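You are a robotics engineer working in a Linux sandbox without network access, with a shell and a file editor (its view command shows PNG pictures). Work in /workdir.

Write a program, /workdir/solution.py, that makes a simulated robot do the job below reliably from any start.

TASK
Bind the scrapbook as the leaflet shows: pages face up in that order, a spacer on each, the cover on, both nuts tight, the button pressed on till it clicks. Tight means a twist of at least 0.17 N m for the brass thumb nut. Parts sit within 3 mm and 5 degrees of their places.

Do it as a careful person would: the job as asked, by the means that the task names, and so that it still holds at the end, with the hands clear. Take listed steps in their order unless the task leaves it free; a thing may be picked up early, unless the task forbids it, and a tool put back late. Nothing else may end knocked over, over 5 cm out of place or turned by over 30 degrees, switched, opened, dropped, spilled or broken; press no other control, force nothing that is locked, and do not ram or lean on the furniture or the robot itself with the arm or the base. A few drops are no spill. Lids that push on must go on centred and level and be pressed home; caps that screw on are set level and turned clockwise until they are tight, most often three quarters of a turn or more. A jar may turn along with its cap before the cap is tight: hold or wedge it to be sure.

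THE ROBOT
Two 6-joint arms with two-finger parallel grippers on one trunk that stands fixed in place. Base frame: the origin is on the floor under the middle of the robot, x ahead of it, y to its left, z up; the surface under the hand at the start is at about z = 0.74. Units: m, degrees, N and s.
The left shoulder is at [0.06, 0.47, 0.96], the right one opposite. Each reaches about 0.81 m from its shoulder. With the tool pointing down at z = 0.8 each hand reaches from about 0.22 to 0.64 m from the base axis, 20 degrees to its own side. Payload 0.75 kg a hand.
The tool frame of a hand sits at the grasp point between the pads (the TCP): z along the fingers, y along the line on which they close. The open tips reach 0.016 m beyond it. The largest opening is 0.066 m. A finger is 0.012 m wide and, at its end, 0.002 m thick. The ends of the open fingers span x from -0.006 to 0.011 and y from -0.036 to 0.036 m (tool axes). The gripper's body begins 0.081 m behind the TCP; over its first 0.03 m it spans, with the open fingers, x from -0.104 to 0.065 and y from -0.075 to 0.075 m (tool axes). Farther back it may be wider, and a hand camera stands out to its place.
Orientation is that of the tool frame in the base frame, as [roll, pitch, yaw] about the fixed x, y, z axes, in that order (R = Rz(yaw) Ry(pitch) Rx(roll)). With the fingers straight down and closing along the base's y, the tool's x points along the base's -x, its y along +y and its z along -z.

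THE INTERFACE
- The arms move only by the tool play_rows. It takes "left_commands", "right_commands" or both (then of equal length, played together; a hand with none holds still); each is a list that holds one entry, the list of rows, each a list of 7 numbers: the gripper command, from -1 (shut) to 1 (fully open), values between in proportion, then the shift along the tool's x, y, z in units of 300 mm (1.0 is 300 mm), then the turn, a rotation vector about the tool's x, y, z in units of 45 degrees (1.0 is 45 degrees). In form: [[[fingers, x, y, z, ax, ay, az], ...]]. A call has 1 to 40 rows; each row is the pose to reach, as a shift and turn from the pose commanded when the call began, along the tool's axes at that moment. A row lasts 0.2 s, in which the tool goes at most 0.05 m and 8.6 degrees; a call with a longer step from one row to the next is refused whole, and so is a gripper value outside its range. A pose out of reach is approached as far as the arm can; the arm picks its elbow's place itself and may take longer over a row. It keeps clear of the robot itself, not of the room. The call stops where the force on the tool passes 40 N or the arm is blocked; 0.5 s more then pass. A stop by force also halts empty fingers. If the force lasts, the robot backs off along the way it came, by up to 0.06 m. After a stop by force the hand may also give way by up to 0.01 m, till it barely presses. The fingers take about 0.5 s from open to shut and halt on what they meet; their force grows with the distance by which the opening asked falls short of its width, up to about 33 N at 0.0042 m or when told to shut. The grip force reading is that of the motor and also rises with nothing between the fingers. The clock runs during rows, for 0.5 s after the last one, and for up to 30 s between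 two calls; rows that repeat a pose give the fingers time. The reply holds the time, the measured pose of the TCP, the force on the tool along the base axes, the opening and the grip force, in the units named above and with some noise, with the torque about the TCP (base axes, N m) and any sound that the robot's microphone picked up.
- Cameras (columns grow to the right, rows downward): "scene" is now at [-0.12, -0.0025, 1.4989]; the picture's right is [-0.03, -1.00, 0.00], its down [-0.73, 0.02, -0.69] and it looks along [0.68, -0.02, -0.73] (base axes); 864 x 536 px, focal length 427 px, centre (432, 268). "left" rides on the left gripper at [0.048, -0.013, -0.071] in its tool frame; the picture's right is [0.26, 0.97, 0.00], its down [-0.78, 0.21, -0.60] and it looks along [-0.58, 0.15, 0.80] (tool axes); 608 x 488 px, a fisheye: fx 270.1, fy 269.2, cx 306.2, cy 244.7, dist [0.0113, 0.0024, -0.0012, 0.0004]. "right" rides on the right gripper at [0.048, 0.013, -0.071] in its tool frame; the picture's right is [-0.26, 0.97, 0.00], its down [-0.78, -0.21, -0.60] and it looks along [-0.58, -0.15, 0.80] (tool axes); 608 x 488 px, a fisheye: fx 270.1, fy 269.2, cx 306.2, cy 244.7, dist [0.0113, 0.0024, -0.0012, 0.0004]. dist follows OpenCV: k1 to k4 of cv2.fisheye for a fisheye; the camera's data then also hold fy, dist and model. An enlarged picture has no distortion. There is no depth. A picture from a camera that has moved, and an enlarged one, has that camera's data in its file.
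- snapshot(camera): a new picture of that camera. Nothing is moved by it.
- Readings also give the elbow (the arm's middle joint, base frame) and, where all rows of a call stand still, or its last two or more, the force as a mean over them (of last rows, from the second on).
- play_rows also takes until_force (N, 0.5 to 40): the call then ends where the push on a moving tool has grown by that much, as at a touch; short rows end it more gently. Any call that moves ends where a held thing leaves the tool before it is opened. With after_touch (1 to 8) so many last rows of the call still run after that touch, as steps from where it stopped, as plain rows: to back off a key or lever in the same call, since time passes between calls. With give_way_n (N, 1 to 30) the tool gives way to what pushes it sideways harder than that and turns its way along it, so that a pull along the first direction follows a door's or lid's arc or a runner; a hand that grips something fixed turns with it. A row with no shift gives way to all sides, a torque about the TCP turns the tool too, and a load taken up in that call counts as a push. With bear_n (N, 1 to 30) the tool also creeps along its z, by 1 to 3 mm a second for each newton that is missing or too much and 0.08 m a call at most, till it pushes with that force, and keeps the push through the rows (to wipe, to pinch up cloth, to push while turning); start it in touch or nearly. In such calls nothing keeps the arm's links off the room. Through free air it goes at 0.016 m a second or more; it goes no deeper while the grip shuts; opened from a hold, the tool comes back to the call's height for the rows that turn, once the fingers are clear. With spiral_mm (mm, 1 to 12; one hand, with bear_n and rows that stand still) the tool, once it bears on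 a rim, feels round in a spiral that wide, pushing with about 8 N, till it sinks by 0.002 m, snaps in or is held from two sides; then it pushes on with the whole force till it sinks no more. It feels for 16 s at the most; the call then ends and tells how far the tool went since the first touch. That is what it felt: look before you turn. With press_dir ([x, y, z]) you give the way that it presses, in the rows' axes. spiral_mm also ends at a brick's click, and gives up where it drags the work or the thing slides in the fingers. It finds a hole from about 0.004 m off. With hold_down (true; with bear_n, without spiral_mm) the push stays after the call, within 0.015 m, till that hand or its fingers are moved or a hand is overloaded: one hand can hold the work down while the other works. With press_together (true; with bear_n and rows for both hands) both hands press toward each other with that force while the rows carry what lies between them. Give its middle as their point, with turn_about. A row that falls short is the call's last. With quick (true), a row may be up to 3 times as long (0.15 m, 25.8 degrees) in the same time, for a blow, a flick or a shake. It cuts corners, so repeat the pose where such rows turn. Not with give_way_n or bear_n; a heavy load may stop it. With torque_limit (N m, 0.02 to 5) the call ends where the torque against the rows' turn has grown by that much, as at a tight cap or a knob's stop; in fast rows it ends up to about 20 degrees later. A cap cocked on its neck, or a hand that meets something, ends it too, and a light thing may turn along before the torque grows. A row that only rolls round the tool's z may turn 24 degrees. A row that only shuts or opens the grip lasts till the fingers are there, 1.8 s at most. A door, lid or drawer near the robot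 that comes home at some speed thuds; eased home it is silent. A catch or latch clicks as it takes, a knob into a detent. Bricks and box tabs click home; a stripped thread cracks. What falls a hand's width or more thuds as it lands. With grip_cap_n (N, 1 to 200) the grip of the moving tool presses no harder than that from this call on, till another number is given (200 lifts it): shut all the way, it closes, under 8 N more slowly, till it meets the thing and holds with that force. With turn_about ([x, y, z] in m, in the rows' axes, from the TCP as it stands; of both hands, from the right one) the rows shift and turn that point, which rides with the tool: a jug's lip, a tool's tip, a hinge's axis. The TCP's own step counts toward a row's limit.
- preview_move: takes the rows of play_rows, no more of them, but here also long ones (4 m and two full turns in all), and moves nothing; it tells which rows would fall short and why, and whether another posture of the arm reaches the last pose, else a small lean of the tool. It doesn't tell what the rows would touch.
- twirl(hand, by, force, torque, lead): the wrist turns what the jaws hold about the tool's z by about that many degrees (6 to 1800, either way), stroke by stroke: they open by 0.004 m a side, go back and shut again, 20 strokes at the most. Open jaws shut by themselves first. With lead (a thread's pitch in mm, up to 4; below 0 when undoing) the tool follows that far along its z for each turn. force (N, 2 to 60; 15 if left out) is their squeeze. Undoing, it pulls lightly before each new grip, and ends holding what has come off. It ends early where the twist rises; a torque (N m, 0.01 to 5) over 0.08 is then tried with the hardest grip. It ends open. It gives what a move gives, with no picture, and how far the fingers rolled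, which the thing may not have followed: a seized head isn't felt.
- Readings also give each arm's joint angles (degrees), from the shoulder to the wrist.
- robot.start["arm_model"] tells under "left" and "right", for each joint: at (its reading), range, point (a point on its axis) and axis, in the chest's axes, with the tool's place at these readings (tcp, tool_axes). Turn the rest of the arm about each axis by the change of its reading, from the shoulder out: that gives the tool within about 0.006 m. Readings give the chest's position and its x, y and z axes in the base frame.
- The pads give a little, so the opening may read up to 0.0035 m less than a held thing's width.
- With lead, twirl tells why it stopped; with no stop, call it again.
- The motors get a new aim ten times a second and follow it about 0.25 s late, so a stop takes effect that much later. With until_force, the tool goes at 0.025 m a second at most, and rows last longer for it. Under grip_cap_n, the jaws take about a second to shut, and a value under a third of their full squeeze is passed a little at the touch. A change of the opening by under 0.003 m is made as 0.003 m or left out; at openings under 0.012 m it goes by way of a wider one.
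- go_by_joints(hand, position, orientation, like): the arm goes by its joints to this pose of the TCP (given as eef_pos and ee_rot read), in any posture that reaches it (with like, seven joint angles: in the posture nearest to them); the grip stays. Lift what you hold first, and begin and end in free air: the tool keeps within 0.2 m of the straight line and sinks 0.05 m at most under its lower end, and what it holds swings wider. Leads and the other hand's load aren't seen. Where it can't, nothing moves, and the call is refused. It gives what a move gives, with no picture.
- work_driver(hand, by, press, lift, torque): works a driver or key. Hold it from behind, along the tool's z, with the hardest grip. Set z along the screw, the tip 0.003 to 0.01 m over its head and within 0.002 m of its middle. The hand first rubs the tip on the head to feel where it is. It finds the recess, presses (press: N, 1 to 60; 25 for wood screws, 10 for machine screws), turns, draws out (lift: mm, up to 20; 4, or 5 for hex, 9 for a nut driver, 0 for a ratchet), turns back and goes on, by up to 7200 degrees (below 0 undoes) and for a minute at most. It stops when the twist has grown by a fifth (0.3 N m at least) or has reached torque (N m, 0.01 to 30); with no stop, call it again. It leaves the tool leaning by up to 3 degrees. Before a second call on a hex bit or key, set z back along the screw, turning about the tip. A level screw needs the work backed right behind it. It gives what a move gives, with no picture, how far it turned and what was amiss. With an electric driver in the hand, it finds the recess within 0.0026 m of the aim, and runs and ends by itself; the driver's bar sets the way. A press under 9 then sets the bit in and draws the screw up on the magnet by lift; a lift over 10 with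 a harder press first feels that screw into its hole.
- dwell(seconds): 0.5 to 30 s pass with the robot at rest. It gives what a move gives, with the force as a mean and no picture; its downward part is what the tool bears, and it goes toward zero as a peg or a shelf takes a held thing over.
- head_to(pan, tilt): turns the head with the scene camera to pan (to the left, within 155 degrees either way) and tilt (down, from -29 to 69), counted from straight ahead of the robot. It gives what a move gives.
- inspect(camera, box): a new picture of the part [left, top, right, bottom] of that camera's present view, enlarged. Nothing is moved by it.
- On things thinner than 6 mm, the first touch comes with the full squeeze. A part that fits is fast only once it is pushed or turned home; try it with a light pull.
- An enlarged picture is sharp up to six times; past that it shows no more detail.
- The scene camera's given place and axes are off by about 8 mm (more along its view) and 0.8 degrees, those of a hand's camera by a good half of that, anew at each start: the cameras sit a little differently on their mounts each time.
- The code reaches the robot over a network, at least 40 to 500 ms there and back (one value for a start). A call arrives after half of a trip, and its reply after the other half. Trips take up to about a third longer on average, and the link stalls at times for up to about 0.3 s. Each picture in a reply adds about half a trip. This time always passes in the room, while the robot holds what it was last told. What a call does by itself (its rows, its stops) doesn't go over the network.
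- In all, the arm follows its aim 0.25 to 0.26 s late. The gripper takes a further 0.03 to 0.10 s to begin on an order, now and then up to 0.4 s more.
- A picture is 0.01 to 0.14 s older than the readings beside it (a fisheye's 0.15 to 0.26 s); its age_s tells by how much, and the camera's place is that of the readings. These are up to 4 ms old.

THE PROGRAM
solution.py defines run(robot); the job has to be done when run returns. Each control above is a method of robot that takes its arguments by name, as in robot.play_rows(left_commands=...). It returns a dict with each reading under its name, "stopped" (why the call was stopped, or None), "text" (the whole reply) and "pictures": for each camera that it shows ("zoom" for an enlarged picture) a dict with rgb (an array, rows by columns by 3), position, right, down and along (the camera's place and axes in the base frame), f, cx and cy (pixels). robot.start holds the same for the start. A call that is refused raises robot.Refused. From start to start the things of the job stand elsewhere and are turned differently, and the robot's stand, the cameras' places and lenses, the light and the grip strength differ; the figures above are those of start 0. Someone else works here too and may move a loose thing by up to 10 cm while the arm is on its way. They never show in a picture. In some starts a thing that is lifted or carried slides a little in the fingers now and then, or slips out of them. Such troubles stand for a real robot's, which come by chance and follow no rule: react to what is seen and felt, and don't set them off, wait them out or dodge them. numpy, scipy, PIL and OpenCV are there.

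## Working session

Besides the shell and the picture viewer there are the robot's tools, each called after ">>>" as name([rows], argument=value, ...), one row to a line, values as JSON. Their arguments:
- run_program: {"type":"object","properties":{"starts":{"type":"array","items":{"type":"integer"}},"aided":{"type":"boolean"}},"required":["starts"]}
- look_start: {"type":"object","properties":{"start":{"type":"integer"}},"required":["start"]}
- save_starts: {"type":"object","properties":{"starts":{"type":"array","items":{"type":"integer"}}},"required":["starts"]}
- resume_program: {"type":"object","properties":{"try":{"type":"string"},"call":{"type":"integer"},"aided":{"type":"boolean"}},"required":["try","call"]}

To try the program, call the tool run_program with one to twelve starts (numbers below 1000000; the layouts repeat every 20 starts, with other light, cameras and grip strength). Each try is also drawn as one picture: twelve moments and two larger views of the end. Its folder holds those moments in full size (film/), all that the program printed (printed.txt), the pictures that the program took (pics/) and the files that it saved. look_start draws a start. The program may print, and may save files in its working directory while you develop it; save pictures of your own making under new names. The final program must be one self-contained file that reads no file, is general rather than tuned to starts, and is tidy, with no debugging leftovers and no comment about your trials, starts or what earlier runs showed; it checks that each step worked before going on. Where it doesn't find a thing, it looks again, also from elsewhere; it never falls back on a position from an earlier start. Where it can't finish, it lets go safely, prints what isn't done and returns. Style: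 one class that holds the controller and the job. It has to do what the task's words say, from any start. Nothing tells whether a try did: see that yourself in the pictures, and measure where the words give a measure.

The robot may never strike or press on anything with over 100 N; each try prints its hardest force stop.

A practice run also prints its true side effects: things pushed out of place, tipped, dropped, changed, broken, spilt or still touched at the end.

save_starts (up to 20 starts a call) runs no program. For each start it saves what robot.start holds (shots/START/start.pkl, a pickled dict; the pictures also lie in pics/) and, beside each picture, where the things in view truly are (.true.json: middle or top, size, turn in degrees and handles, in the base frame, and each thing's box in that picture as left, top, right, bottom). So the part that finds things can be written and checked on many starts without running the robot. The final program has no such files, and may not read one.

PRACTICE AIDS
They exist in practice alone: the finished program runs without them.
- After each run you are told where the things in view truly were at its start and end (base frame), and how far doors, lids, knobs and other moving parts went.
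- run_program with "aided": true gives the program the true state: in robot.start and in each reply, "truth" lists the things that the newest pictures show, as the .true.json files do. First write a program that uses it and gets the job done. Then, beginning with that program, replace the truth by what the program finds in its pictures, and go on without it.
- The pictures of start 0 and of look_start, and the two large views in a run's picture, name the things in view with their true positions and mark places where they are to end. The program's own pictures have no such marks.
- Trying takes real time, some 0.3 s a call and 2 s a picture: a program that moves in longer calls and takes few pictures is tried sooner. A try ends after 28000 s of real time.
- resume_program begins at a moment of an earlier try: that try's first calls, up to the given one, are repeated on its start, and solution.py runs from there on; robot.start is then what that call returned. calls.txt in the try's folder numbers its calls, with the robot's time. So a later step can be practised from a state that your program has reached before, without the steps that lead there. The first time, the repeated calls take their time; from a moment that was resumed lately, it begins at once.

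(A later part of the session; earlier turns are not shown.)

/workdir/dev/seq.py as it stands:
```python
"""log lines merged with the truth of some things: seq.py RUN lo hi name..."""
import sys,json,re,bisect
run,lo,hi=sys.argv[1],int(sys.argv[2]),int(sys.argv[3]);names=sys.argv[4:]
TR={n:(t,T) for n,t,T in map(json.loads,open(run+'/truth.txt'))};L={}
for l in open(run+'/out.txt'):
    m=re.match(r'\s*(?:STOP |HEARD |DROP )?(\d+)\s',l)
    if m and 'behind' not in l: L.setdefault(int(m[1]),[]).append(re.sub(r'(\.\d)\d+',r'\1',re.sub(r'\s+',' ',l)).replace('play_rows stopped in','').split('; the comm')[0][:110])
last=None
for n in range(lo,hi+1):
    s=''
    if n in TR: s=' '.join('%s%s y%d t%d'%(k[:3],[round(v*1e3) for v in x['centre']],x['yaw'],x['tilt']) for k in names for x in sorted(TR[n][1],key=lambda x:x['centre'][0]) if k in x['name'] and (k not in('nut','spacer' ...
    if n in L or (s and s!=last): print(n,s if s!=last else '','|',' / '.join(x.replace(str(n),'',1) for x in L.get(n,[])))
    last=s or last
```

```bash
cd /workdir; cat src/05_parts.py src/15_find.py src/17_leaflet.py
```

```text
# ---------------------------------------------------------------- the robot and the kit

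TIP = 0.016
# Slices of a finger: height over the tip, back and front (tool x), thickness.
FINGER = [(0.0, -0.001, 0.009, 0.002), (0.040, -0.006, 0.018, 0.018), (0.050, -0.007, 0.021, 0.042),
          (0.080, -0.012, 0.026, 0.048)]
# Edges are sought in brightness and two colour differences; weaker ones than FAINT count little.
CONTRAST = np.array([[0.35, 0.9, 0.0], [0.45, -0.9, 0.7], [0.2, 0.0, -0.7]], np.float32)
FAINT = 4.0

# Heights are counted from the project board, whose top is set to BOARD_TOP.
BOARD_TOP = 0.751
BOARD = (0.30, 0.86, 0.011)
TABLE_TOP = BOARD_TOP - BOARD[2]
SHEET = (0.140, 0.100, 0.003)
SPACER = (0.100, 0.020, 0.008)
NUT = (0.024, 0.013)
KNURL = 0.009
BUTTON = (0.026, 0.010)
RISER = 0.007
# In a sheet's frame, x runs from the spine to the fore edge and the origin is in the middle of its face.
SPINE = -0.060
# Up to there, a page's paper is darker by that much.
HINGE, HINGE_SHADE = -0.043, 0.66
HOLE_OFFSET = 0.030
POST_TOP = 0.071
RELIEF = 0.008
LABEL = (0.052, 0.032, 0.010, 0.016)
STUD = (0.010, -0.026, 0.007)

# Tints: hue, its tolerance, range of saturation, range of brightness.
TINTS = {'green': (120, 35, (0.35, 1), (30, 255)), 'red': (358, 9, (0.6, 1), (50, 255)),
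         'blue': (225, 25, (0.45, 1), (30, 255)), 'yellow': (47, 8, (0.65, 1), (70, 255)),
         'pink': (341, 17, (0.3, 0.75), (70, 255)), 'cover': (0, 180, (0, 0.6), (0, 70)),
         'board': (36, 14, (0.25, 0.7), (70, 255)), 'spacer': (28, 12, (0.35, 0.95), (20, 255)),
         'nut': (39, 9, (0.66, 1), (70, 255)), 'button': (16, 9, (0.72, 1), (90, 255))}
WOOD = np.array([183.0, 154.0, 112.0])
CASTS = [(1, 1, 1), (0.96, 1, 1.09), (1.04, 1, 0.92), (1, 0.94, 1), (1, 1.06, 1)]
PAPER = {'green': (75, 142, 61), 'red': (195, 68, 66), 'blue': (56, 83, 155), 'yellow': (213, 185, 66),
         'pink': (208, 133, 152), 'cover': (69, 63, 56)}
# On the leaflet: the colours of the pages, and where the steps that add a page are, as angles of sight.
INKS = {'green': (0.56, 0.93, 0.46), 'red': (0.95, 0.31, 0.29), 'blue': (0.43, 0.55, 0.94), 'yellow': (0.96, 0.76, 0.24)}
STEPS = np.array([(0, 0), (1, 0), (2, 0), (0, 1), (1, 1)]) * (0.117, 0.077)
PAGES = ('green', 'red', 'blue', 'yellow', 'pink')
SHEETS = (*PAGES, 'cover')
ROUND = ('nut', 'button')
# The point of each kind of part that has to meet the posts or the stud.
HOLES = dict.fromkeys(SHEETS, (SPINE, 0, 0)) | {'spacer': (0, 0, 0), 'nut': (0, 0, -NUT[1]), 'button': (0, 0, -BUTTON[1])}
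RESTING = dict.fromkeys(SHEETS, BOARD_TOP + RISER + SHEET[2]) | {'spacer': BOARD_TOP + SPACER[2] / 2}
NAMES = {name: name + ' page' for name in PAGES} | {name: name for name in ('cover', 'spacer', 'nut', 'button')}


def sheet_model():
    holes = [rim(0.0038, (SPINE, y, 0)) for y in (-HOLE_OFFSET, HOLE_OFFSET)]
    return np.vstack([prism(oblong(*SHEET[:2]), -SHEET[2], 0, 0.004), *holes])


def spacer_model():
    body = prism(oblong(*SPACER[:2]), -SPACER[2] / 2, SPACER[2] / 2, 0.003, foot=False)
    return np.vstack([body, placed(body, pose(turn=(np.pi, 0, 0))), SPACER_HOLES])


def round_model(radius, height, face, chamfer):
    """A round part with a flat face of that radius on top."""
    return np.vstack([rim(face, (0, 0, 0), 32), rim(radius, (0, 0, -height), 24, up=-1, outer=True),
                      rod(radius, 0, 0, -height, -chamfer, 0.003)])


def board_model():
    """The board's outline, in which the short ends count as much as the long sides."""
    outline = prism(oblong(*BOARD[:2]), -BOARD[2], 0, 0.004)
    return outline[(np.abs(outline[:, 3]) > 0.5) | (np.arange(len(outline)) % 3 == 0)]


def posts_model(bare_from):
    """The posts above that height, in the back cover's frame."""
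    return np.vstack([rod(0.003, SPINE, y, bare_from, POST_TOP - 0.003, 0.0015) for y in (-HOLE_OFFSET, HOLE_OFFSET)])


SPACER_HOLES = np.vstack([rim(0.00375, (x, 0, up * SPACER[2] / 2), up=up)
                          for x in (-HOLE_OFFSET, HOLE_OFFSET) for up in (-1, 1)])
COLLAR = np.vstack([rim(radius, (0, 0, -NUT[1]), up=-1) for radius in (0.0033, 0.0065)])
MODELS = dict.fromkeys(PAGES, sheet_model()) | {
    'cover': np.vstack([sheet_model(), prism(oblong(*LABEL), 0, RELIEF, 0.003)]), 'spacer': spacer_model(),
    'nut': np.vstack([round_model(0.0117, KNURL, 0.0111, 0.001), rim(0.0033, (0, 0, 0)), COLLAR]),
    'button': np.vstack([round_model(0.013, BUTTON[1], 0.0118, 0.0012), rim(0.013, (0, 0, -0.0012), 32, outer=True),
                         rim(0.0033, (0, 0, -BUTTON[1]), up=-1)]),
    'stud': round_model(0.003, STUD[2], 0.002, 0.002), 'board': board_model()}


# ---------------------------------------------------------------- finding things in the scene picture

AREA = ((0.15, 0.78), (-0.66, 0.70))
PLAN_HEIGHT = 0.76


def spread_of(level, height, tilt, yaw):
    return np.array([level * MM, level * MM, height * MM, tilt * DEG, tilt * DEG, yaw * DEG])


def with_depth(spread, view, at, depth):
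    """The spread as twists, with a doubt about the distance from that view's camera added."""
    sight = carry(inverse(at), view.frame[:3, 3])
    return np.c_[np.diag(spread), np.r_[sight / np.linalg.norm(sight) * depth * MM, 0, 0, 0]]


def plan_of(view, height):
    """The work area at that height as seen from above: a pixel to the millimetre, rows along x."""
    x, y = np.meshgrid(np.arange(*AREA[0], MM), np.arange(*AREA[1], MM), indexing='ij')
    pixels = project(view, np.c_[x.ravel(), y.ravel(), np.full(x.size, height)])
    return sample(view.rgb, pixels.reshape(*x.shape, 2))


def patches(mask, least, most, close=0, trim=0):
    """Outline, middle, yaw of the long side and elongation of each patch of a plan's mask with an area (mm2) in that range."""
    mask = cv2.morphologyEx(mask.astype(np.uint8), cv2.MORPH_CLOSE, disc(close))
    outlines = cv2.findContours(mask, cv2.RETR_LIST, cv2.CHAIN_APPROX_SIMPLE)[0]
    mask[:] = 0
    for outline in outlines:
        if least / 2 - 8 < -cv2.contourArea(outline, oriented=True) + 1 < 2 * most:
            cv2.drawContours(mask, [outline], 0, 1, -1)
    mask = cv2.morphologyEx(mask, cv2.MORPH_OPEN, disc(trim))
    found = []
    for contour in cv2.findContours(mask, cv2.RETR_EXTERNAL, cv2.CHAIN_APPROX_NONE)[0]:
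        (row, column), sides, angle = cv2.minAreaRect(contour[:, 0, ::-1].copy())
        if least <= cv2.contourArea(contour) + cv2.arcLength(contour, True) / 2 <= most:
            origin = np.array(AREA)[:, 0]
            found.append(Record(outline=origin + contour[:, 0, ::-1] * MM, middle=origin + np.array([row, column]) * MM,
                                yaw=(angle + 90 * (sides[1] > sides[0])) * DEG,
                                elongation=(max(sides) + 1) / (min(sides) + 1)))
    return found


def tinted_patches(plan, name, least, most, close, trim):
    """The patches of that tint under the several limits that other light may call for, each once."""
    hue, spread, saturation, brightness = TINTS[name]
    found = []
    for ease in (1.0, 0.82, 1.15, 0.65):
        tint = hue, spread, (saturation[0] * ease, saturation[1]), (brightness[0], brightness[1] * ease ** 2)
        for patch in patches(tinted(plan, tint if name == 'cover' else (*tint[:3], brightness)), least, most, close, trim):
            if all(np.linalg.norm(patch.middle - other.middle) > 0.003 for other in found):
                found.append(patch)
    return found


def best_fit(view, model, guesses, spread, tries=40):
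    fits = [fit(view, model, guess, spread, tries) for guess in guesses]
    return max(fits, key=lambda found: found.share, default=Record(share=0.0))


def distinct(fits, least, apart=0.015):
    """The poses of the fits with at least that share; of those at one place only the best."""
    kept = []
    for found in sorted(fits, key=lambda found: -found.share):
        if found.share > least and all(np.linalg.norm(found.at[:3, 3] - at[:3, 3]) > apart for at in kept):
            kept.append(found.at)
    return kept


def find_board(view):
    """The board, sought as an oblong with much wood inside its outline and little just outside."""
    cell, middle = 0.004, np.array([55, 120])
    plan = cv2.resize(plan_of(view, BOARD_TOP), None, fx=MM / cell, fy=MM / cell, interpolation=cv2.INTER_AREA)
    hue, spread, saturation, brightness = TINTS['board']
    guesses = []
    for ease in (1.0, 1.3, 0.7):
        wood = tinted(plan, (hue, spread, (saturation[0] * ease, saturation[1]), brightness)).astype(np.float32)
        matches = []
        for yaw in np.arange(-12, 12.1, 1) * DEG:
            template = np.zeros(2 * middle + 1, np.float32)
            for margin, weight in ((0.05, -2), (0, 1)):
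                corners = oblong(BOARD[0] + margin, BOARD[1] + margin) @ flat((0, 0, 0), yaw)[:2, :2].T / cell + middle
                cv2.fillConvexPoly(template, np.rint(16 * corners[:, ::-1]).astype(np.int32), weight, shift=4)
            score = cv2.matchTemplate(wood, template, cv2.TM_CCORR)
            place = (np.unravel_index(score.argmax(), score.shape) + middle + 0.4) * cell + np.array(AREA)[:, 0]
            matches.append((score.max(), flat((*place, BOARD_TOP), yaw)))
        guesses.append(max(matches, key=lambda match: match[0])[1])
    found = best_fit(view, MODELS['board'], guesses, spread_of(12, 12, 0.8, 1.2), 100)
    lifted = [found.at @ pose((0, y, z)) for y in (-0.004, 0, 0.004) for z in (-0.007, 0, 0.007)]
    found = best_fit(view, MODELS['board'], lifted, spread_of(4, 5, 0.5, 0.3))
    return found.at if found.share > 0.6 else None


def colours_at(view, points):
    return sample(view.rgb, project(view, points)[:, None])[:, 0]


def grid(length, width, x=0.0, count=12):
    return np.array([(x + u * length, v * width, 0) for u in np.linspace(-0.5, 0.5, count)
                     for v in np.linspace(-0.5, 0.5, count)])


def wood_gain(view, board):
    """The gains that even out exposure and colour cast, going by the board's bare wood."""
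    bare = carry(board, np.vstack([grid(0.02, 0.8, -0.005), grid(0.12, 0.16, -0.08)]))
    return WOOD / np.maximum(np.median(colours_at(view, bare[shown(view, bare) | (shown(view, bare).sum() < 10)]), axis=0), 1)


def balanced(view, board, cast):
    return Record(**vars(view) | {'rgb': np.minimum(view.rgb * wood_gain(view, board) * cast, 255).astype(np.float32)})


def shade(rgb):
    """A colour's hue and saturation, with a little of its brightness."""
    brightness = np.max(rgb, axis=-1, keepdims=True) + 1e-3
    return np.concatenate([rgb / brightness, 0.5 * np.log(brightness)], axis=-1)


def sheet_named(colour):
    """The sheet whose paper is nearest to that colour."""
    return min(SHEETS, key=lambda name: np.linalg.norm(shade(colour) - shade(PAPER[name])))


def paper_of(view, at):
    return np.median(colours_at(view, carry(at, grid(0.105, 0.09, 0.012))), axis=0)


def has_colour(view, kind, at):
    """Whether what lies there has the colour of that kind of part, and not that of another or of the pale back cover."""
    if kind not in SHEETS:
        return kind in ROUND or tint_share(view, carry(at, grid(0.036, 0.012) + (0, 0, SPACER[2] / 2)), kind) > 0.5
    colour = paper_of(view, at)
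    return sheet_named(colour) == kind and (kind == 'cover' or colour.min() < 0.69 * colour.max() or colour[0] > 1.3 * colour[1])


def moved_to_height(view, points, height):
    """The points at that height on the lines of sight through the given ones."""
    eye = view.frame[:3, 3]
    return eye + (points - eye) * (height - eye[2]) / (points[..., 2:] - eye[2])


def framing(view, name, at):
    """The share of a sheet's outline along which the colour of its paper ends."""
    outline = prism(oblong(*SHEET[:2]), 0, 0, 0.004, foot=False)
    darker = np.where(outline[:, :1] < HINGE, HINGE_SHADE if name in PAGES else 1, 1)
    colours = [colours_at(view, carry(at, outline[:, :3] + margin * outline[:, 6:9])) / darker for margin in (-0.002, 0.0045)]
    inner, outer = np.linalg.norm(shade(np.array(colours)) - shade(np.median(colours[0], axis=0)), axis=2)
    return np.mean(np.clip((outer - inner) / 0.1, 0, 1) * np.clip(1.5 - inner / 0.2, 0, 1))


def poses_covering(view, patch):
    """Poses, raised and tilted in several ways, in which a sheet would be seen to have the patch's outline."""
    corners, outline = np.c_[oblong(*SHEET[:2]), np.zeros(4)], patch.outline[::len(patch.outline) // 50]
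    middle = moved_to_height(view, np.r_[patch.middle, PLAN_HEIGHT], BOARD_TOP + POST_TOP / 2)
    spread, results = spread_of(15, 15, 6, 20), []

    def misses(state, start):
        seen = moved_to_height(view, carry(start @ step(spread * state), corners), PLAN_HEIGHT)[:, :2]
        sides = np.roll(seen, -1, axis=0) - seen
        normals = sides[:, ::-1] * (1, -1) / np.linalg.norm(sides, axis=1)[:, None]
        return np.r_[np.arctan(((outline[:, None] - seen) * normals).sum(axis=2).max(axis=1) / 0.004), state]
    for yaw in (patch.yaw, patch.yaw + np.pi / 2):
        for tilt in np.vstack([(0, 0), circle(20, 6), circle(42, 10)]) * DEG:
            start = pose(middle, (*tilt, 0)) @ flat((0, 0, 0), yaw)
            result = least_squares(misses, np.zeros(6), method='lm', ftol=1e-3, args=(start,))
            results.append((result.cost, start @ step(spread * result.x)))
    poses = []
    for _, at in sorted(results, key=lambda result: result[0]):
        if all(min(at[:3, 2] @ other[:3, 2], abs(at[:3, 0] @ other[:3, 0])) < 0.98 for other in poses):
            poses.append(at)
    return poses[:8]


def fit_sheet(view, name, patch, surfaces):
    """A sheet on that patch. It lies flat on risers or on the stack unless another pose fits clearly better."""
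    def best(guesses, spread, tries):
        fits = [fit(view, MODELS[name], at, spread(at), tries) for guess in guesses for at in (guess, guess @ flat((0, 0, 0), np.pi))]
        for found in fits:
            possible = tilt_of(found.at) < 65 * DEG and corners_of((found.at, SHEET))[:, 2].min() > TABLE_TOP - 0.01
            found.share = possible * (found.share + framing(view, name, found.at)) / 2
        return max(fits, key=lambda found: found.share)

    def loosely(at):
        return with_depth(spread_of(2, 2, 6, 3), view, at, 15)
    middle, raised = np.r_[patch.middle, PLAN_HEIGHT], RISER + SHEET[2]
    middle = moved_to_height(view, middle, ground_at(view, middle, raised, surfaces) + raised)
    level = best([flat(middle, patch.yaw)], lambda at: spread_of(4, 2, 1.5, 3), 40)
    if level.share > 0.9:
        return level
    free = best([level.at, *poses_covering(view, patch)], loosely, 100)
    free = max(free, best([free.at], loosely, 100), key=lambda found: found.share)
    free.share -= 0.06
    return max(level, free, key=lambda found: found.share)


def find_sheets(view, plan, surfaces):
    fits = [fit_sheet(view, name, patch, surfaces) for name in SHEETS for patch in tinted_patches(plan, name, 4000, 24000, 3, 6)]
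    poses = distinct(fits, 0.55, apart=0.04)
    return {name: [at for at in poses if has_colour(view, name, at)] for name in SHEETS}


def holes_in(plan):
    """Middles of the small round spots of a plan that are much darker than what lies round them."""
    bright = cv2.GaussianBlur(plan.max(axis=2), (0, 0), 0.8)
    around = cv2.morphologyEx(bright, cv2.MORPH_CLOSE, disc(7))
    found = []
    for darkness in (0.3, 0.45, 0.6):
        for patch in patches(bright < darkness * around, 8, 110):
            if patch.elongation < 2.2 and all(np.linalg.norm(patch.middle - other) > 0.004 for other in found):
                found.append(patch.middle)
    return found


def tint_share(view, points, name):
    return tinted(colours_at(view, points)[None], TINTS[name]).mean()


def over(frame, size, point, margin=0.0):
    """Whether the point lies over or under the oblong of that size, widened by the margin."""
    return (np.abs(carry(inverse(frame), point)[..., :2]) < np.array(size[:2]) / 2 + margin).all(axis=-1)


def ground_at(view, point, height, surfaces):
    """The height of the top surface (a pose and a size) on which a thing that high may lie if it is seen at the point."""
    return max((frame[2, 3] for frame, size in surfaces if over(frame, size, moved_to_height(view, point, frame[2, 3] + height))),
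               default=TABLE_TOP)


def spacer_between(view, holes, height, rise, roll):
    """The spacer whose holes are seen there, if they are about that high, one by rise above the other; else None."""
    one, other = (moved_to_height(view, hole, height + up * rise / 2) for hole, up in zip(holes, (1, -1)))
    span = one - other
    face = flat((one + other) / 2, np.arctan2(span[1], span[0])) @ pose(turn=(0, -rise / 0.06, 0)) @ pose(turn=(roll, 0, 0))
    if abs(np.linalg.norm(span) - 2 * HOLE_OFFSET) > 0.005 or face[:3, 2] @ (view.frame[:3, 3] - face[:3, 3]) < 0.2:
        return None
    return face @ pose((0, 0, -SPACER[2] / 2))


def find_spacers(view, holes, surfaces):
    """The spacers, found by their pairs of holes: flat, tipped over the board's edge, rolled or on edge."""
    fits = []
    for pair in [(one, other) for index, one in enumerate(holes) for other in holes[:index]]:
        strip = pair[0] + np.linspace(0.15, 0.85, 15)[:, None] * (pair[1] - pair[0])
        if abs(np.linalg.norm(pair[0] - pair[1]) - 2 * HOLE_OFFSET) > 0.016 or tint_share(view, strip, 'spacer') < 0.7:
            continue
        ways = [(ground_at(view, strip[7], SPACER[2], surfaces) + SPACER[2], 0, 0, spread_of(1.5, 0.3, 1, 2))]
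        ways += [(BOARD_TOP + 0.006, rise, 0, spread_of(2, 2, 4, 2)) for rise in (-0.01, 0.01)]
        ways += [(BOARD_TOP + 0.002, 0, roll * DEG, spread_of(2, 2, 8, 2)) for roll in (0, 35, -35, 90, -90)]
        found = Record(share=0.0)
        for height, rise, roll, spread in ways:
            guess = spacer_between(view, pair, height, rise, roll)
            if guess is not None and found.share < 0.9:
                other = fit(view, MODELS['spacer'], guess, spread)
                found = other if other.share > found.share + 0.04 else found
        if found.share > 0 and fit(view, SPACER_HOLES, found.at, spread_of(0.3, 0.3, 0.1, 0.1)).share > 0.5:
            fits.append(found)
    return distinct(fits, 0.6)


def lying(kind, axis, tilt):
    """The pose of a round part that touches level ground when tilted about that axis."""
    diameter, height = NUT if kind == 'nut' else BUTTON
    return pose((0, 0, diameter / 2 * abs(np.sin(tilt)) + height * max(0, np.cos(tilt))), np.multiply(axis, tilt))


def find_round(view, plan, holes, kind, surfaces):
    """The nuts or the button: upright or else upside down, on the side or slanting."""
    fits = []
    for patch in tinted_patches(plan, kind, 250, 1200, 1, 4):
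        middle = np.r_[patch.middle, PLAN_HEIGHT]
        ground, found = ground_at(view, middle, 0.006, surfaces), Record(share=0.0)
        holed = any(np.linalg.norm(middle - hole) < 0.01 for hole in holes)
        ways = [(0, 0)] * (holed == (kind == 'nut')) + [(180, 0)] * holed
        ways += [(tilt, yaw) for tilt in (90, 30, 150) for yaw in range(0, 360, 30 if tilt == 90 else 60)]
        for tilt, yaw in ways:
            if patch.elongation < 1.9 and (found.share < 0.8 or tilt == 180):
                guess = flat((0, 0, ground), yaw * DEG) @ lying(kind, (1, 0, 0), tilt * DEG)
                centre = carry(guess, (0, 0, -0.006))
                guess = shifted(guess, *(moved_to_height(view, middle, centre[2]) - centre))
                other = fit(view, MODELS[kind], guess, spread_of(2, 2, 10, 0) if tilt % 180 else spread_of(3, 0.5, 1, 0))
                if tilt == 180 and kind == 'nut':
                    other.share *= 1.2 * fit(view, COLLAR, other.at, spread_of(0.2, 0.2, 0.1, 0)).share
                if tilt % 180:
                    other.share = other.share * tint_share(view, carry(other.at, grid(0.012, 0.012) - (0, 0, 0.005)), kind) ** 0.5 - 0.15
                found = other if other.share > found.share else found
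        fits.append(found)
    return distinct(fits, 0.55)


def find_parts(view, surfaces, tips):
    """For each kind of part, the poses of those that are to be seen.

    Small ones may lie on the surfaces or on a sheet, and a spacer on the posts' tips as well.
    """
    plan = plan_of(view, PLAN_HEIGHT)
    parts = find_sheets(view, plan, surfaces)
    sheets = [at for name in SHEETS for at in parts[name]]
    surfaces = surfaces + [(at, SHEET) for at in sheets if tilt_of(at) < 5 * DEG]
    punched = [moved_to_height(view, carry(at, (SPINE, y, 0)), PLAN_HEIGHT) for at in sheets for y in (-HOLE_OFFSET, HOLE_OFFSET)]
    holes = [np.r_[hole, PLAN_HEIGHT] for hole in holes_in(plan)]
    holes = [hole for hole in holes if all(np.linalg.norm(hole - other) > 0.005 for other in punched)]
    parts |= {kind: find_round(view, plan, holes, kind, surfaces) for kind in ROUND}
    holes = [hole for hole in holes if not any(over(at, (NUT[0], NUT[0]), hole) for at in parts['nut'])]
    return parts | {'spacer': find_spacers(view, holes, surfaces + [tips])}


def order_in(rgb, focal):
    """The pages in the order of the leaflet's steps, or None where the picture does not show it.

    Each page is drawn once in full colour. Pink is too like the paled red to be sought: it has the step that is left.
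    """
    shades = rgb / (rgb.max(axis=2, keepdims=True) + 8)
    spots = {}
    for name, ink in INKS.items():
        likeness = np.exp(-((shades - ink) ** 2).sum(axis=2) / 0.15 ** 2).astype(np.float32)
        blobs = cv2.GaussianBlur(likeness, (0, 0), 0.01 * focal) - cv2.GaussianBlur(likeness, (0, 0), 0.03 * focal)
        spots[name] = np.array(cv2.minMaxLoc(blobs)[3]) / focal

    def misfit(order):
        return np.linalg.norm(np.std([spots[name] - STEPS[order.index(name)] for name in spots], axis=0))
    best = min(permutations(PAGES), key=misfit)
    return best if misfit(best) < 0.028 else None
```

```bash
cd /workdir; cat src/25_plan.py; cat dev/hooks.py
```

```text
# ---------------------------------------------------------------- grasps and free room

PAD, NUT_PAD = 0.004, 0.001
# What it costs to lay a part down and take it anew, beside the costs of grasps.
HOP = 5
WRIST = 0.20
EASY_REACH, FULL_REACH, ARM_LENGTH = 0.545, 0.585, 0.606
# Sheets are taken by their raised decoration: its middle, its width and the turn of its flats.
HANDLES = {'green': (0.012, 0, 0.054, 0), 'red': (0.012, 0.008, 0.042, 0), 'blue': (0.012, 0, 0.048, 0),
           'yellow': (0.012, -0.007, 0.034, 0), 'pink': (0.012, 0, 0.039, -22.5), 'cover': (0.010, 0.016, 0.052, 0)}
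WIDTHS = {name: handle[2] for name, handle in HANDLES.items()} | {'spacer': SPACER[1], 'nut': NUT[0], 'button': BUTTON[0]}
# The box round each kind of part: its size and the height of its middle in the part's frame.
BOXES = dict.fromkeys(SHEETS, ((*SHEET[:2], 0.010), -0.005)) | {
    'spacer': (SPACER, 0), 'nut': ((0.021, 0.021, NUT[1]), -NUT[1] / 2), 'button': ((0.023, 0.023, BUTTON[1]), -BUTTON[1] / 2)}
DECORATION = (pose((0.012, 0, 0)), (0.056, 0.064, 2 * RELIEF - 0.002))
# For each lean of the tool on a round part, the tilt at which it can be laid down: an upset one is turned by quarters.
LAYING = {0: 0, 35: 0, 55: 15, -45: -10, 145: 100, 90: 90, -90: -90, 115: 90, -115: -90, 180: 180, 160: 180, -160: -180}
UPSET = 40 * DEG
# The robot's own stand, the pegs on the board and the room taken by a pair of risers and by the rails round the book.
STAND = (pose((0.0, 0, 0.73)), (0.354, 1.4, 0.2))
PEGS = ((-0.085, 0.0), (-0.085, 0.06))
RISERS, RAILS = (0.10, 0.09, 0.008), (0.162, 0.122)
# Where on the board the rails hold the back cover.
FRAME = flat((0.06, 0, SHEET[2]), -np.pi / 2)
# Where both hands reach the board best, and how far from a spot a part is no longer in the way.
PASSING, ROOM = (0.35, 0.0), 0.12


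def box_of(kind, at):
    size, middle = BOXES[kind]
    return at @ pose((0, 0, middle)), size


def corners_of(box):
    frame, size = box
    return carry(frame, np.array([(x, y, z) for z in (-0.5, 0.5) for x, y in oblong(1, 1)]) * size)


def clearance(points, boxes):
    """The least distance from the points to the boxes; below zero where one lies inside."""
    least = 1.0
    for frame, size in boxes:
        beyond = np.abs((points - frame[:3, 3]) @ frame[:3, :3]) - np.array(size) / 2
        least = min(least, (np.linalg.norm(np.maximum(beyond, 0), axis=1) + np.minimum(beyond.max(axis=1), 0)).min())
    return least


def hand_points(opening):
    """Points on the fingers, the gripper's body and its camera, in the tool frame."""
    heights = np.array([0, 0.004, 0.008, 0.013, 0.02, 0.03, 0.04, 0.05, 0.065, 0.08])
    back, front, thick = (np.interp(heights, np.array(FINGER)[:, 0], column) for column in np.array(FINGER)[:, 1:].T)
    fingers = [np.c_[back + (front - back) * across, side * (opening / 2 + thick * out), TIP - heights]
               for across in (0, 0.5, 1) for out in (0, 0.5, 1) for side in (-1, 1)]
    body = grid(0.169, 0.15, -0.02, 6) - (0, 0, 0.081)
    camera = grid(0.0, 0.06, 0.064, 3) - (0, 0, 0.058)
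    return np.vstack([*fingers, body, camera])


def shoulder(arm):
    return arm.base[:3, 3] + arm.errors[6:9]


def stretch(arm, tools):
    """The distance from the shoulder to the wrist, for one tool pose or an array of them."""
    return np.linalg.norm(tools[..., :3, 3] - WRIST * tools[..., :3, 2] - shoulder(arm), axis=-1)


def strain(arm, tools):
    """A cost that grows as the arm nears its full reach or the wrist the end of its roll.

    It is infinite beyond those, and where the hand would be in line with the forearm.
    """
    heading = np.arctan2(tools[..., 1, 3] - arm.base[1, 3], tools[..., 0, 3] - arm.base[0, 3])
    roll = wrapped(np.arctan2(-tools[..., 0, 1], tools[..., 1, 1]) - heading)
    reach = stretch(arm, tools)
    out = np.minimum(reach / ARM_LENGTH, 1)
    forearm = np.stack([out * np.cos(heading), out * np.sin(heading), -np.sqrt(1 - out ** 2)], axis=-1)
    bent = (forearm * tools[..., :3, 2]).sum(axis=-1) < np.cos(22 * DEG)
    cost = 100 * np.maximum(0, reach - EASY_REACH) + 0.25 * roll ** 2
    return np.where(bent & (reach > 0.22) & (reach < FULL_REACH) & (np.abs(roll) < 140 * DEG), cost, np.inf)


def upright(at):
    """A spacer's frame with the upper face on top."""
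    return at if at[2, 2] >= 0 else at @ pose(turn=(np.pi, 0, 0))


def levelled(at):
    """The pose without the slight tilts, from flat or from on edge, that are only errors of the fit."""
    roll, pitch, yaw = Rotation.from_matrix(at[:3, :3]).as_euler('xyz')
    off = wrapped(roll, np.pi / 2)
    roll -= off * (abs(off) < (20 if abs(np.sin(roll)) > 0.7 else 5) * DEG)
    return pose(at[:3, 3], Rotation.from_euler('xyz', (roll, pitch * (abs(pitch) > 3 * DEG), yaw)).as_matrix())


def turned(seat):
    """The ways in which a round part may sit there."""
    return [seat @ flat((0, 0, 0), yaw * DEG) for yaw in range(0, 360, 15)]


def grasps(kind, final, steep=False):
    """Tool poses in the part's frame, each with a cost. The final ones are those that suit setting it in the book."""
    if kind == 'nut' and final:
        return [(hand_down((0, 0, 0.003 - NUT[1] + TIP), yaw * DEG) @ pose((-NUT_PAD, 0, 0)), 0) for yaw in range(0, 360, 15)]
    if kind in ROUND:
        spots = [(0, 0, 0.002 - BOXES[kind][0][2], yaw, 0) for yaw in range(0, 360, 15)]
    elif kind == 'spacer':
        spots = [(x * MM, 0, 0.0015 - SPACER[2] / 2, yaw, abs(x) / 12) for x in range(-24, 25, 8) for yaw in (0, 180)]
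    else:
        x, y, _, turn = HANDLES[kind]
        spots = [(x, y, 0.0015, yaw + turn, 0) for yaw in ((90,) if final else (90, 270))]
    leans = (0,) if kind == 'button' and final else (0, 12, 20, 27, 35)
    if kind in SHEETS and steep and not final:
        leans += (-15, -30, -45)
    return [(hand_down((x, y, z + 0.005 * abs(np.sin(lean * DEG))), yaw * DEG, lean * DEG) @ pose((-PAD, 0, -TIP)),
             cost + abs(lean) / 20) for x, y, z, yaw, cost in spots for lean in leans]


def righting_grasps():
    """Tool poses on a round part that is upset, each with a cost."""
    return [(hand_down((0, 0, -KNURL / 2), yaw * DEG, lean * DEG) @ pose((-PAD, 0, (0.001 if abs(lean) > 130 else 0.004) - TIP)),
             abs(tilt) / 20) for lean, tilt in LAYING.items() for yaw in range(0, 360, 15) if tilt]


def rest_for(kind, grip):
    """The pose over level ground at which a part that is held with that grip is let go."""
    if kind not in ROUND:
        return pose((0, 0, SPACER[2] / 2 if kind == 'spacer' else SHEET[2]))
    lean = min(LAYING, key=lambda lean: abs(wrapped(lean * DEG - np.arctan2(-grip[2, 0], -grip[2, 2]))))
    return lying(kind, grip[:3, 1] * (1, 1, 0) / np.linalg.norm(grip[:2, 1]), LAYING[lean] * DEG)


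def best_grasp(arm, kind, at, boxes, seats=()):
    """The cheapest way for the arm to take the part and, if there are seats, to set it in one. None costs infinitely."""
    best = Record(cost=np.inf, arm=arm, seats=seats)
    upset = kind in ROUND and tilt_of(at) > UPSET and not seats
    for opening in (WIDTHS[kind] + 0.014, WIDTHS[kind] + 0.008):
        points = hand_points(min(opening, OPEN))
        for grasp, cost in righting_grasps() if upset else grasps(kind, len(seats) > 0, tilt_of(at) > 15 * DEG):
            tool = at @ grasp
            cost += strain(arm, tool) + 60 * (WIDTHS[kind] + 0.014 - opening) + 10 * abs(tool[2, 1]) * upset
            cost += min((2 * strain(arm, seat @ grasp) for seat in seats), default=0)
            if cost < best.cost and tool[2, 2] < -0.5:
                room = clearance(carry(tool, points), boxes)
                cost += 1000 * max(0, 0.004 - room) if room > -0.002 else np.inf
                if cost < best.cost:
                    best = Record(cost=cost, grip=grasp, opening=opening, arm=arm, seats=seats)
    return best


import pickle,base64,zlib,traceback,time
np.set_printoptions(precision=1,suppress=True,linewidth=200)
import json
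OUT=open('out.txt','w');TRU=open('truth.txt','w')
def log(*a): print(*a,file=OUT,flush=True)
class Wrap:
    def __init__(s,r): s.r=r;s.start=r.start;s.Refused=r.Refused;s.n=0;s.truth=r.start.get('truth');s.t=0
    def __getattr__(s,k):
        f=getattr(s.r,k)
        def g(**kw):
            rep=f(**kw);s.n+=1;s.t=rep.get('t',s.t)
            if rep.get('truth'): s.truth=rep['truth'];print(json.dumps([s.n,s.t,s.truth]),file=TRU,flush=True)
            if rep.get('heard'): log('  HEARD',s.n,rep['heard'])
            if rep.get('stopped'): log('  STOP',s.n,k,rep['stopped'])
            return rep
        return g
def state_of(j): return {k:v for k,v in vars(j).items() if k not in('robot','reply')}
def save(j,name): pickle.dump((j.robot.n,state_of(j)),open(name+'.ckpt','wb'));log('checkpoint',name,j.robot.n,'t',j.robot.t)
def restore(j,text):
    n,st=pickle.loads(zlib.decompress(base64.b64decode(text)));vars(j).update(st);j.robot.n=n
    if j.scene is not None: j.scene.clear=np.ones((536,864),np.uint8)
def show(j,arm,tag=''):
    t=j.tool(arm);log(tag,arm.hand[0],'tool',t[:3,3]*1e3,'aim-read',(arm.aim[:3,3]-arm.read[:3,3])*1e3,'tilt',t[:2,2]/DEG,'F',arm.force,'gap %.1f'%(arm.gap*1e3))
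def resumed(robot,cls=None):
    cls=cls or Dev;j=cls.__new__(cls);j.robot=Wrap(robot);j.reply=robot.start;restore(j,STATE);return j
def drawn(view,items,scale=1):
    im=np.ascontiguousarray(view.rgb[...,::-1].astype(np.uint8));im[view.clear==0]=im[view.clear==0]*.75+np.array([40,0,0])
    for m,at in items:
        p,n=visible_edges(view,m,at)
        if len(p):
            for u in project(view,carry(at,p)): cv2.circle(im,tuple(np.rint(u*16).astype(int).tolist()),10,(255,255,0),-1,cv2.LINE_AA,4)
    return im
class Dev(Scrapbook):
    def attempt(j,*stages):
        try:
            for st in stages: st()
        except Exception as e: j.faults.append(str(e));log('EXC',j.robot.n,traceback.format_exc()[-700:] if type(e) is not Unfinished else e)
    def mark(j,name): save(j,name);log('wall',time.strftime('%H:%M:%S',time.gmtime()))
    def add_sheet(j,k): Scrapbook.add_sheet(j,k);j.mark('s%02d'%round(j.stack*1e3))
    def add_spacer(j): Scrapbook.add_spacer(j);j.mark('s%02d'%round(j.stack*1e3))
    def calibrate_arms(j):
        j.mark('begin');Scrapbook.calibrate_arms(j)
        for a in j.arms.values(): log('calib',a.hand,'%.2f'%getattr(a,'residue',-1),len(a.sightings),a.errors[:6]/DEG,a.errors[6:9]*1e3,a.errors[12:15]*1e3)
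        j.mark('cal')
    def gather(j): Scrapbook.gather(j);j.mark('gathered')
    def locate_book(j): Scrapbook.locate_book(j);j.mark('book')
    def screw_on(j): Scrapbook.screw_on(j);j.mark('nuts')
    def press_button(j): Scrapbook.press_button(j);j.mark('button')
    def trace(j,tag,*a):
        n=j.robot.n
        if tag=='survey':
            cv2.imwrite('d%03d_survey.jpg'%n,drawn(a[0],[(MODELS['board'],j.board)]+[(MODELS[k],at) for k,v in j.parts.items() for at in v]))
            log(n,'survey t %.0f'%j.robot.t,j.board[:2,3]*1e3,'%.1f'%(yaw_of(j.board)/DEG),''.join(k[:2]+str(len(v))+' ' for k,v in j.parts.items()))
        elif tag in('sight','held','posts','SLID'):
            view,kind,at,f=a;m=MODELS[kind] if isinstance(kind,str) else kind;name=kind if isinstance(kind,str) else ''
            cv2.imwrite('d%03d_%s%s.jpg'%(n,tag,name),drawn(view,[(m,f.at)]),[cv2.IMWRITE_JPEG_QUALITY,92])
            pickle.dump((dict(frame=view.frame,clear=view.clear,focal=view.focal,centre=view.centre,dist=view.dist),m,at),open('d%03d_%s%s.pkl'%(n,tag,name),'wb')) if KEEP else None
            log(n,' ',tag,name,'sh %.2f n %d'%(f.share,f.count),'at',f.at[:3,3]*1e3,'d',(f.at[:3,3]-at[:3,3])*1e3,twist_of(pose(turn=f.at[:3,:3]@at[:3,:3].T))[3:]/DEG)
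        elif isinstance(a[0],Record):
            arm=a[0];sh,tu=j.miss(arm,a[1],a[2] if len(a)>2 else (0,0,0))
            log(n,' ',tag,arm.hand[0],'miss',sh*1e3,tu/DEG,'' if tag not in('push','draw') else (arm.aim[:3,3]-arm.read[:3,3])*1e3,'F',arm.force.round(),'gap %.1f D %.0f'%(arm.gap*1e3,stretch(arm,j.tool(arm))*1e3))
        else: log(n,' ',tag,*a)
KEEP=False
```

```bash
cd /workdir; python3 dev/seq.py 039_start126 440 680 spacer 2>&1 | cut -c1-220 | grep -v "^.*settled\|held" | head -90
```

```text
Traceback (most recent call last):
  File "/workdir/dev/seq.py", line 4, in <module>
    TR={n:(t,T) for n,t,T in map(json.loads,open(run+'/truth.txt'))};L={}
                                            ~~~~^^^^^^^^^^^^^^^^^^
FileNotFoundError: [Errno 2] No such file or directory: '039_start126/truth.txt'
```

```bash
cd /workdir; cat dev/seq.py; awk '$1>=455' runs/039_start126/out.txt | cut -c1-200 | head -70; ls runs/039_start126 | tail -50 | tr '\n' ' '
```

```text
"""log lines merged with the truth of some things: seq.py RUN lo hi name..."""
import sys,json,re,bisect
run,lo,hi=sys.argv[1],int(sys.argv[2]),int(sys.argv[3]);names=sys.argv[4:]
TR={n:(t,T) for n,t,T in map(json.loads,open(run+'/truth.txt'))};L={}
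for l in open(run+'/out.txt'):
    m=re.match(r'\s*(?:STOP |HEARD |DROP )?(\d+)\s',l)
    if m and 'behind' not in l: L.setdefault(int(m[1]),[]).append(re.sub(r'(\.\d)\d+',r'\1',re.sub(r'\s+',' ',l)).replace('play_rows stopped in','').split('; the comm')[0][:110])
last=None
for n in range(lo,hi+1):
    s=''
    if n in TR: s=' '.join('%s%s y%d t%d'%(k[:3],[round(v*1e3) for v in x['centre']],x['yaw'],x['tilt']) for k in names for x in sorted(TR[n][1],key=lambda x:x['centre'][0]) if k in x['name'] and (k not in('nut','spacer') or x['centre'][2]>.78))
    if n in L or (s and s!=last): print(n,s if s!=last else '','|',' / '.join(x.replace(str(n),'',1) for x in L.get(n,[])))
    last=s or last
checkpoint begin 7 t 4.5
wall 04:55:18
calib left 0.39 48 [ 0.2  0.2 -0.1  0.3  2.3  1.7] [-2.9  1.1  0.3] [  4.7  -2.5 -11.4]
calib right 0.62 45 [-0.7  0.6 -0.1  1.3  1.   4. ] [-12.9  -1.2   0.5] [3.5 4.4 7.3]
checkpoint cal 45 t 99.4
wall 04:58:07
checkpoint gathered 64 t 135.1
wall 04:59:06
checkpoint book 93 t 189.4
wall 05:01:12
checkpoint s04 131 t 250.4
wall 05:02:43
will drop spacer
DROP 146 row 6 of 14
checkpoint s12 149 t 283.7
wall 05:03:29
checkpoint s15 183 t 332.7
wall 05:04:55
checkpoint s23 214 t 376.7
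wall 05:06:11
checkpoint s26 245 t 422.8
wall 05:07:21
checkpoint s34 298 t 515.5
wall 05:09:38
checkpoint s37 352 t 606.1
wall 05:11:36
checkpoint s45 404 t 696.1
wall 05:13:39
checkpoint s48 436 t 744.1
wall 05:14:53
REMEASURE s48 [ 0.3 -0.5 -0.5  0.   0.  -0.2]
456   lowered r miss [-0.5 -0.3 -0.1] [-0.3  0.2  0.2]  F [2. 1. 2.] gap 34.0 D 395
460   held spacer sh 0.92 n 70 at [303.6  -1.1 818.8] d [-0.1 -0.   0.2] [-0.1 -0.5  0. ]
465   laid r miss [1.1 0.3 0.5] [ 0.3  0.  -0.1]  F [-2. -1.  4.] gap 19.0 D 540
467   choose spacer [0.2 0.1 0.1]
473   sight spacer sh 0.95 n 113 at [304.   -1.8 754.7] d [-0.2 -0.8 -0.3] [-0.6 -0.1  0.1]
477   lowered l miss [ 0.7 -2.   0.8] [-0.6 -0.1  0.1]  F [-4.  8.  2.] gap 33.8 D 537
will drop spacer
481   held spacer sh 0.95 n 73 at [482.4 216.6 873.9] d [-0.7  0.2  0.5] [ 0.2 -0.2 -0. ]
DROP 484 row 4 of 12
484   settled l miss [ 0.8 -0.1  1.9] [ 0.2 -0.2  0. ]  F [ 0. -1.  2.] gap 0.0 D 509
485   LOST spacer [486.9 217.9 849. ]
487   sight spacer sh 0.82 n 98 at [484.2 216.5 807.1] d [-0.7 -1.4  1.3] [ 0.1 -0.4 -0.1]
489   sight spacer sh 0.90 n 107 at [479.6 216.8 805.6] d [-5.3 -1.  -0.2] [3.  4.1 0.2]
493 survey t 842 [424.9 158.4] -0.2 gr0 re0 bl0 ye0 pi0 co1 sp1 nu2 bu1 
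495   posts  sh 0.88 n 89 at [483.9 158.  753.1] d [-0.5  0.1 -0.7] [ 0.4 -0.3 -0.4]
497   posts  sh 0.88 n 113 at [484.  157.9 753.1] d [-0.5  0.  -0.7] [ 0.4 -0.2 -0.2]
499   posts  sh 0.91 n 116 at [483.9 158.  752.8] d [-0.5  0.1 -1. ] [ 0.1 -0.2 -0.3]
501   posts  sh 0.92 n 117 at [483.9 158.  752.9] d [-0.5  0.2 -0.9] [ 0.1 -0.2 -0.3]
503   posts  sh 0.89 n 101 at [484.  158.1 753.1] d [-0.5  0.3 -0.7] [ 0.  -0.  -0.3]
503   choose spacer [2.4 2.3 inf]
507   sight spacer sh 0.98 n 110 at [486.5 277.9 755.1] d [-1.1 -0.2  0. ] [ 0.5 -0.1 -0.1]
512   lowered l miss [-1.8  1.  -5.1] [ 0.2  0.5 -0.7]  F [-5.  1. 23.] gap 34.3 D 475
518 survey t 880 [425.  158.4] -0.2 gr0 re0 bl0 ye0 pi0 co1 sp1 nu2 bu1 
518   choose spacer [2.4 2.3 inf]
522   sight spacer sh 0.97 n 116 at [486.8 278.  755. ] d [-0.8 -0.1 -0.1] [ 0.4 -0.5 -0.1]
526   lowered l miss [-0.6  1.  -5.4] [ 0.2  0.2 -0.2]  F [-6.  2. 18.] gap 34.3 D 475
532 survey t 905 [425.  158.4] -0.2 gr0 re0 bl0 ye0 pi0 co1 sp1 nu2 bu1 
532   choose spacer [2.4 2.3 inf]
536   sight spacer sh 0.96 n 114 at [486.7 278.  754.7] d [-0.9 -0.1 -0.3] [ 0.1 -0.5 -0. ]
540   lowered l miss [-1.7  0.1 -5.7] [ 0.3  0.3 -0.6]  F [-4.  1. 19.] gap 34.5 D 475
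546 survey t 928 [425.  158.3] -0.2 gr0 re0 bl0 ye0 pi0 co1 sp1 nu2 bu1 
546   choose spacer [2.4 2.3 inf]
550   sight spacer sh 0.98 n 110 at [486.8 278.  755. ] d [-0.9 -0.1  0. ] [ 0.2 -0.2 -0. ]
555   lowered l miss [-2.   1.1 -5.3] [ 0.2  0.4 -0.6]  F [-4.  2. 24.] gap 34.3 D 476
561 survey t 954 [425.  158.3] -0.2 gr0 re0 bl0 ye0 pi0 co1 sp1 nu2 bu1 
561   choose spacer [2.4 2.3 inf]
565   sight spacer sh 0.97 n 115 at [486.8 277.8 754.8] d [-0.9 -0.3 -0.2] [ 0.7 -0.6 -0.1]
570   lowered l miss [-1.8  1.1 -5.8] [ 0.3  0.7 -0.6]  F [-6.  2. 26.] gap 34.5 D 475
576 survey t 980 [425.  158.3] -0.2 gr0 re0 bl0 ye0 pi0 co1 sp1 nu2 bu1 
d487_sightspacer.jpg d489_sightspacer.jpg d493_survey.jpg d495_posts.jpg d497_posts.jpg d499_posts.jpg d501_posts.jpg d503_posts.jpg d507_sightspacer.jpg d518_survey.jpg d522_sightspacer.jpg d532_survey.jpg d536_sightspacer.jpg d546_survey.jpg d550_sightspacer.jpg d561_survey.jpg d565_sightspacer.jpg d576_survey.jpg d580_sightspacer.jpg d590_survey.jpg d594_sightspacer.jpg d605_survey.jpg d609_sightspacer.jpg d620_survey.jpg d624_sightspacer.jpg d635_survey.jpg d639_sightspacer.jpg d649_survey.jpg d653_sightspacer.jpg d663_survey.jpg d667_sightspacer.jpg d678_survey.jpg end.ckpt film film.png gathered.ckpt out.txt pics printed.txt s04.ckpt s12.ckpt s15.ckpt s23.ckpt s26.ckpt s34.ckpt s37.ckpt s45.ckpt s48.ckpt solution.py truth.txt 
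```

View /workdir/runs/039_start126/d507_sightspacer.jpg

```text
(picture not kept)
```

View /workdir/runs/039_start126/d493_survey.jpg

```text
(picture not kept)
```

```bash
cd /workdir; awk '$1>=545 || /STOP|DROP/' runs/039_start129/out.txt | grep -v "^checkpoint\|^wall\|^calib" | cut -c1-200 | tail -48
```

```text
593   laid l miss [0.9 0.8 0.1] [ 0.3 -0.1 -0.4]  F [-1.  1.  4.] gap 22.4 D 333
595   choose spacer [inf inf inf]
595   choose spacer [inf inf]
595   choose spacer [inf inf]
595   choose nut [ 0. inf]
595   hop nut left [436.7 215.8 764. ] [336.2 224.  764. ]
601   sight nut sh 0.83 n 52 at [436.  215.6 764.6] d [-0.7 -0.3  0.6] [ 0.1 -0.6  0. ]
605   lowered l miss [-0.   0.4 -0.4] [ 0.3  0.1 -0.2]  F [ 1. -1.  4.] gap 38.1 D 453
609   held nut sh 0.91 n 41 at [337.4 224.7 830.1] d [ 0.2 -0.1  0.4] [-0.1 -0.2 -0. ]
613   laid l miss [0.5 0.1 0.3] [-0.   0.   0.2]  F [-1.  1.  3.] gap 22.8 D 370
615   choose spacer [inf inf inf]
615   choose spacer [inf inf]
615   choose spacer [inf inf]
619 survey t 1324 [453.5 140.3] -1.9 gr0 re0 bl0 ye0 pi1 co1 sp2 nu2 bu1 
619   choose spacer [inf inf inf]
619   choose spacer [inf inf]
619   choose spacer [inf inf]
622 survey t 1324 [453.5 140.2] -1.8 gr0 re0 bl0 ye0 pi1 co1 sp2 nu2 bu1 
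622   choose spacer [inf inf inf]
622   choose spacer [inf inf]
622   choose spacer [inf inf]
625 survey t 1324 [453.5 140.2] -1.8 gr0 re0 bl0 ye0 pi1 co1 sp2 nu2 bu1 
625   choose spacer [inf inf inf]
625   choose spacer [inf inf]
625   choose spacer [inf inf]
628 survey t 1324 [453.5 140.2] -1.8 gr0 re0 bl0 ye0 pi1 co1 sp2 nu2 bu1 
628   choose spacer [inf inf inf]
628   choose spacer [inf inf]
628   choose spacer [inf inf]
631 survey t 1324 [453.5 140.2] -1.8 gr0 re0 bl0 ye0 pi1 co1 sp2 nu2 bu1 
631   choose spacer [inf inf inf]
631   choose spacer [inf inf]
631   choose spacer [inf inf]
634 survey t 1324 [453.5 140.2] -1.8 gr0 re0 bl0 ye0 pi1 co1 sp2 nu2 bu1 
634   choose spacer [inf inf inf]
634   choose spacer [inf inf]
634   choose spacer [inf inf]
637 survey t 1324 [453.5 140.2] -1.9 gr0 re0 bl0 ye0 pi1 co1 sp2 nu2 bu1 
637   choose spacer [inf inf inf]
637   choose spacer [inf inf]
637   choose spacer [inf inf]
640 survey t 1324 [453.5 140.2] -1.8 gr0 re0 bl0 ye0 pi1 co1 sp2 nu2 bu1 
640   choose spacer [inf inf inf]
640   choose spacer [inf inf]
640   choose spacer [inf inf]
643 survey t 1324 [453.5 140.2] -1.8 gr0 re0 bl0 ye0 pi1 co1 sp2 nu2 bu1 
EXC 643 the spacer could not be picked up
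['the spacer could not be picked up', 'not fitted: 1 pink page, 1 cover, 2 spacer, 2 nut, 1 button']
```

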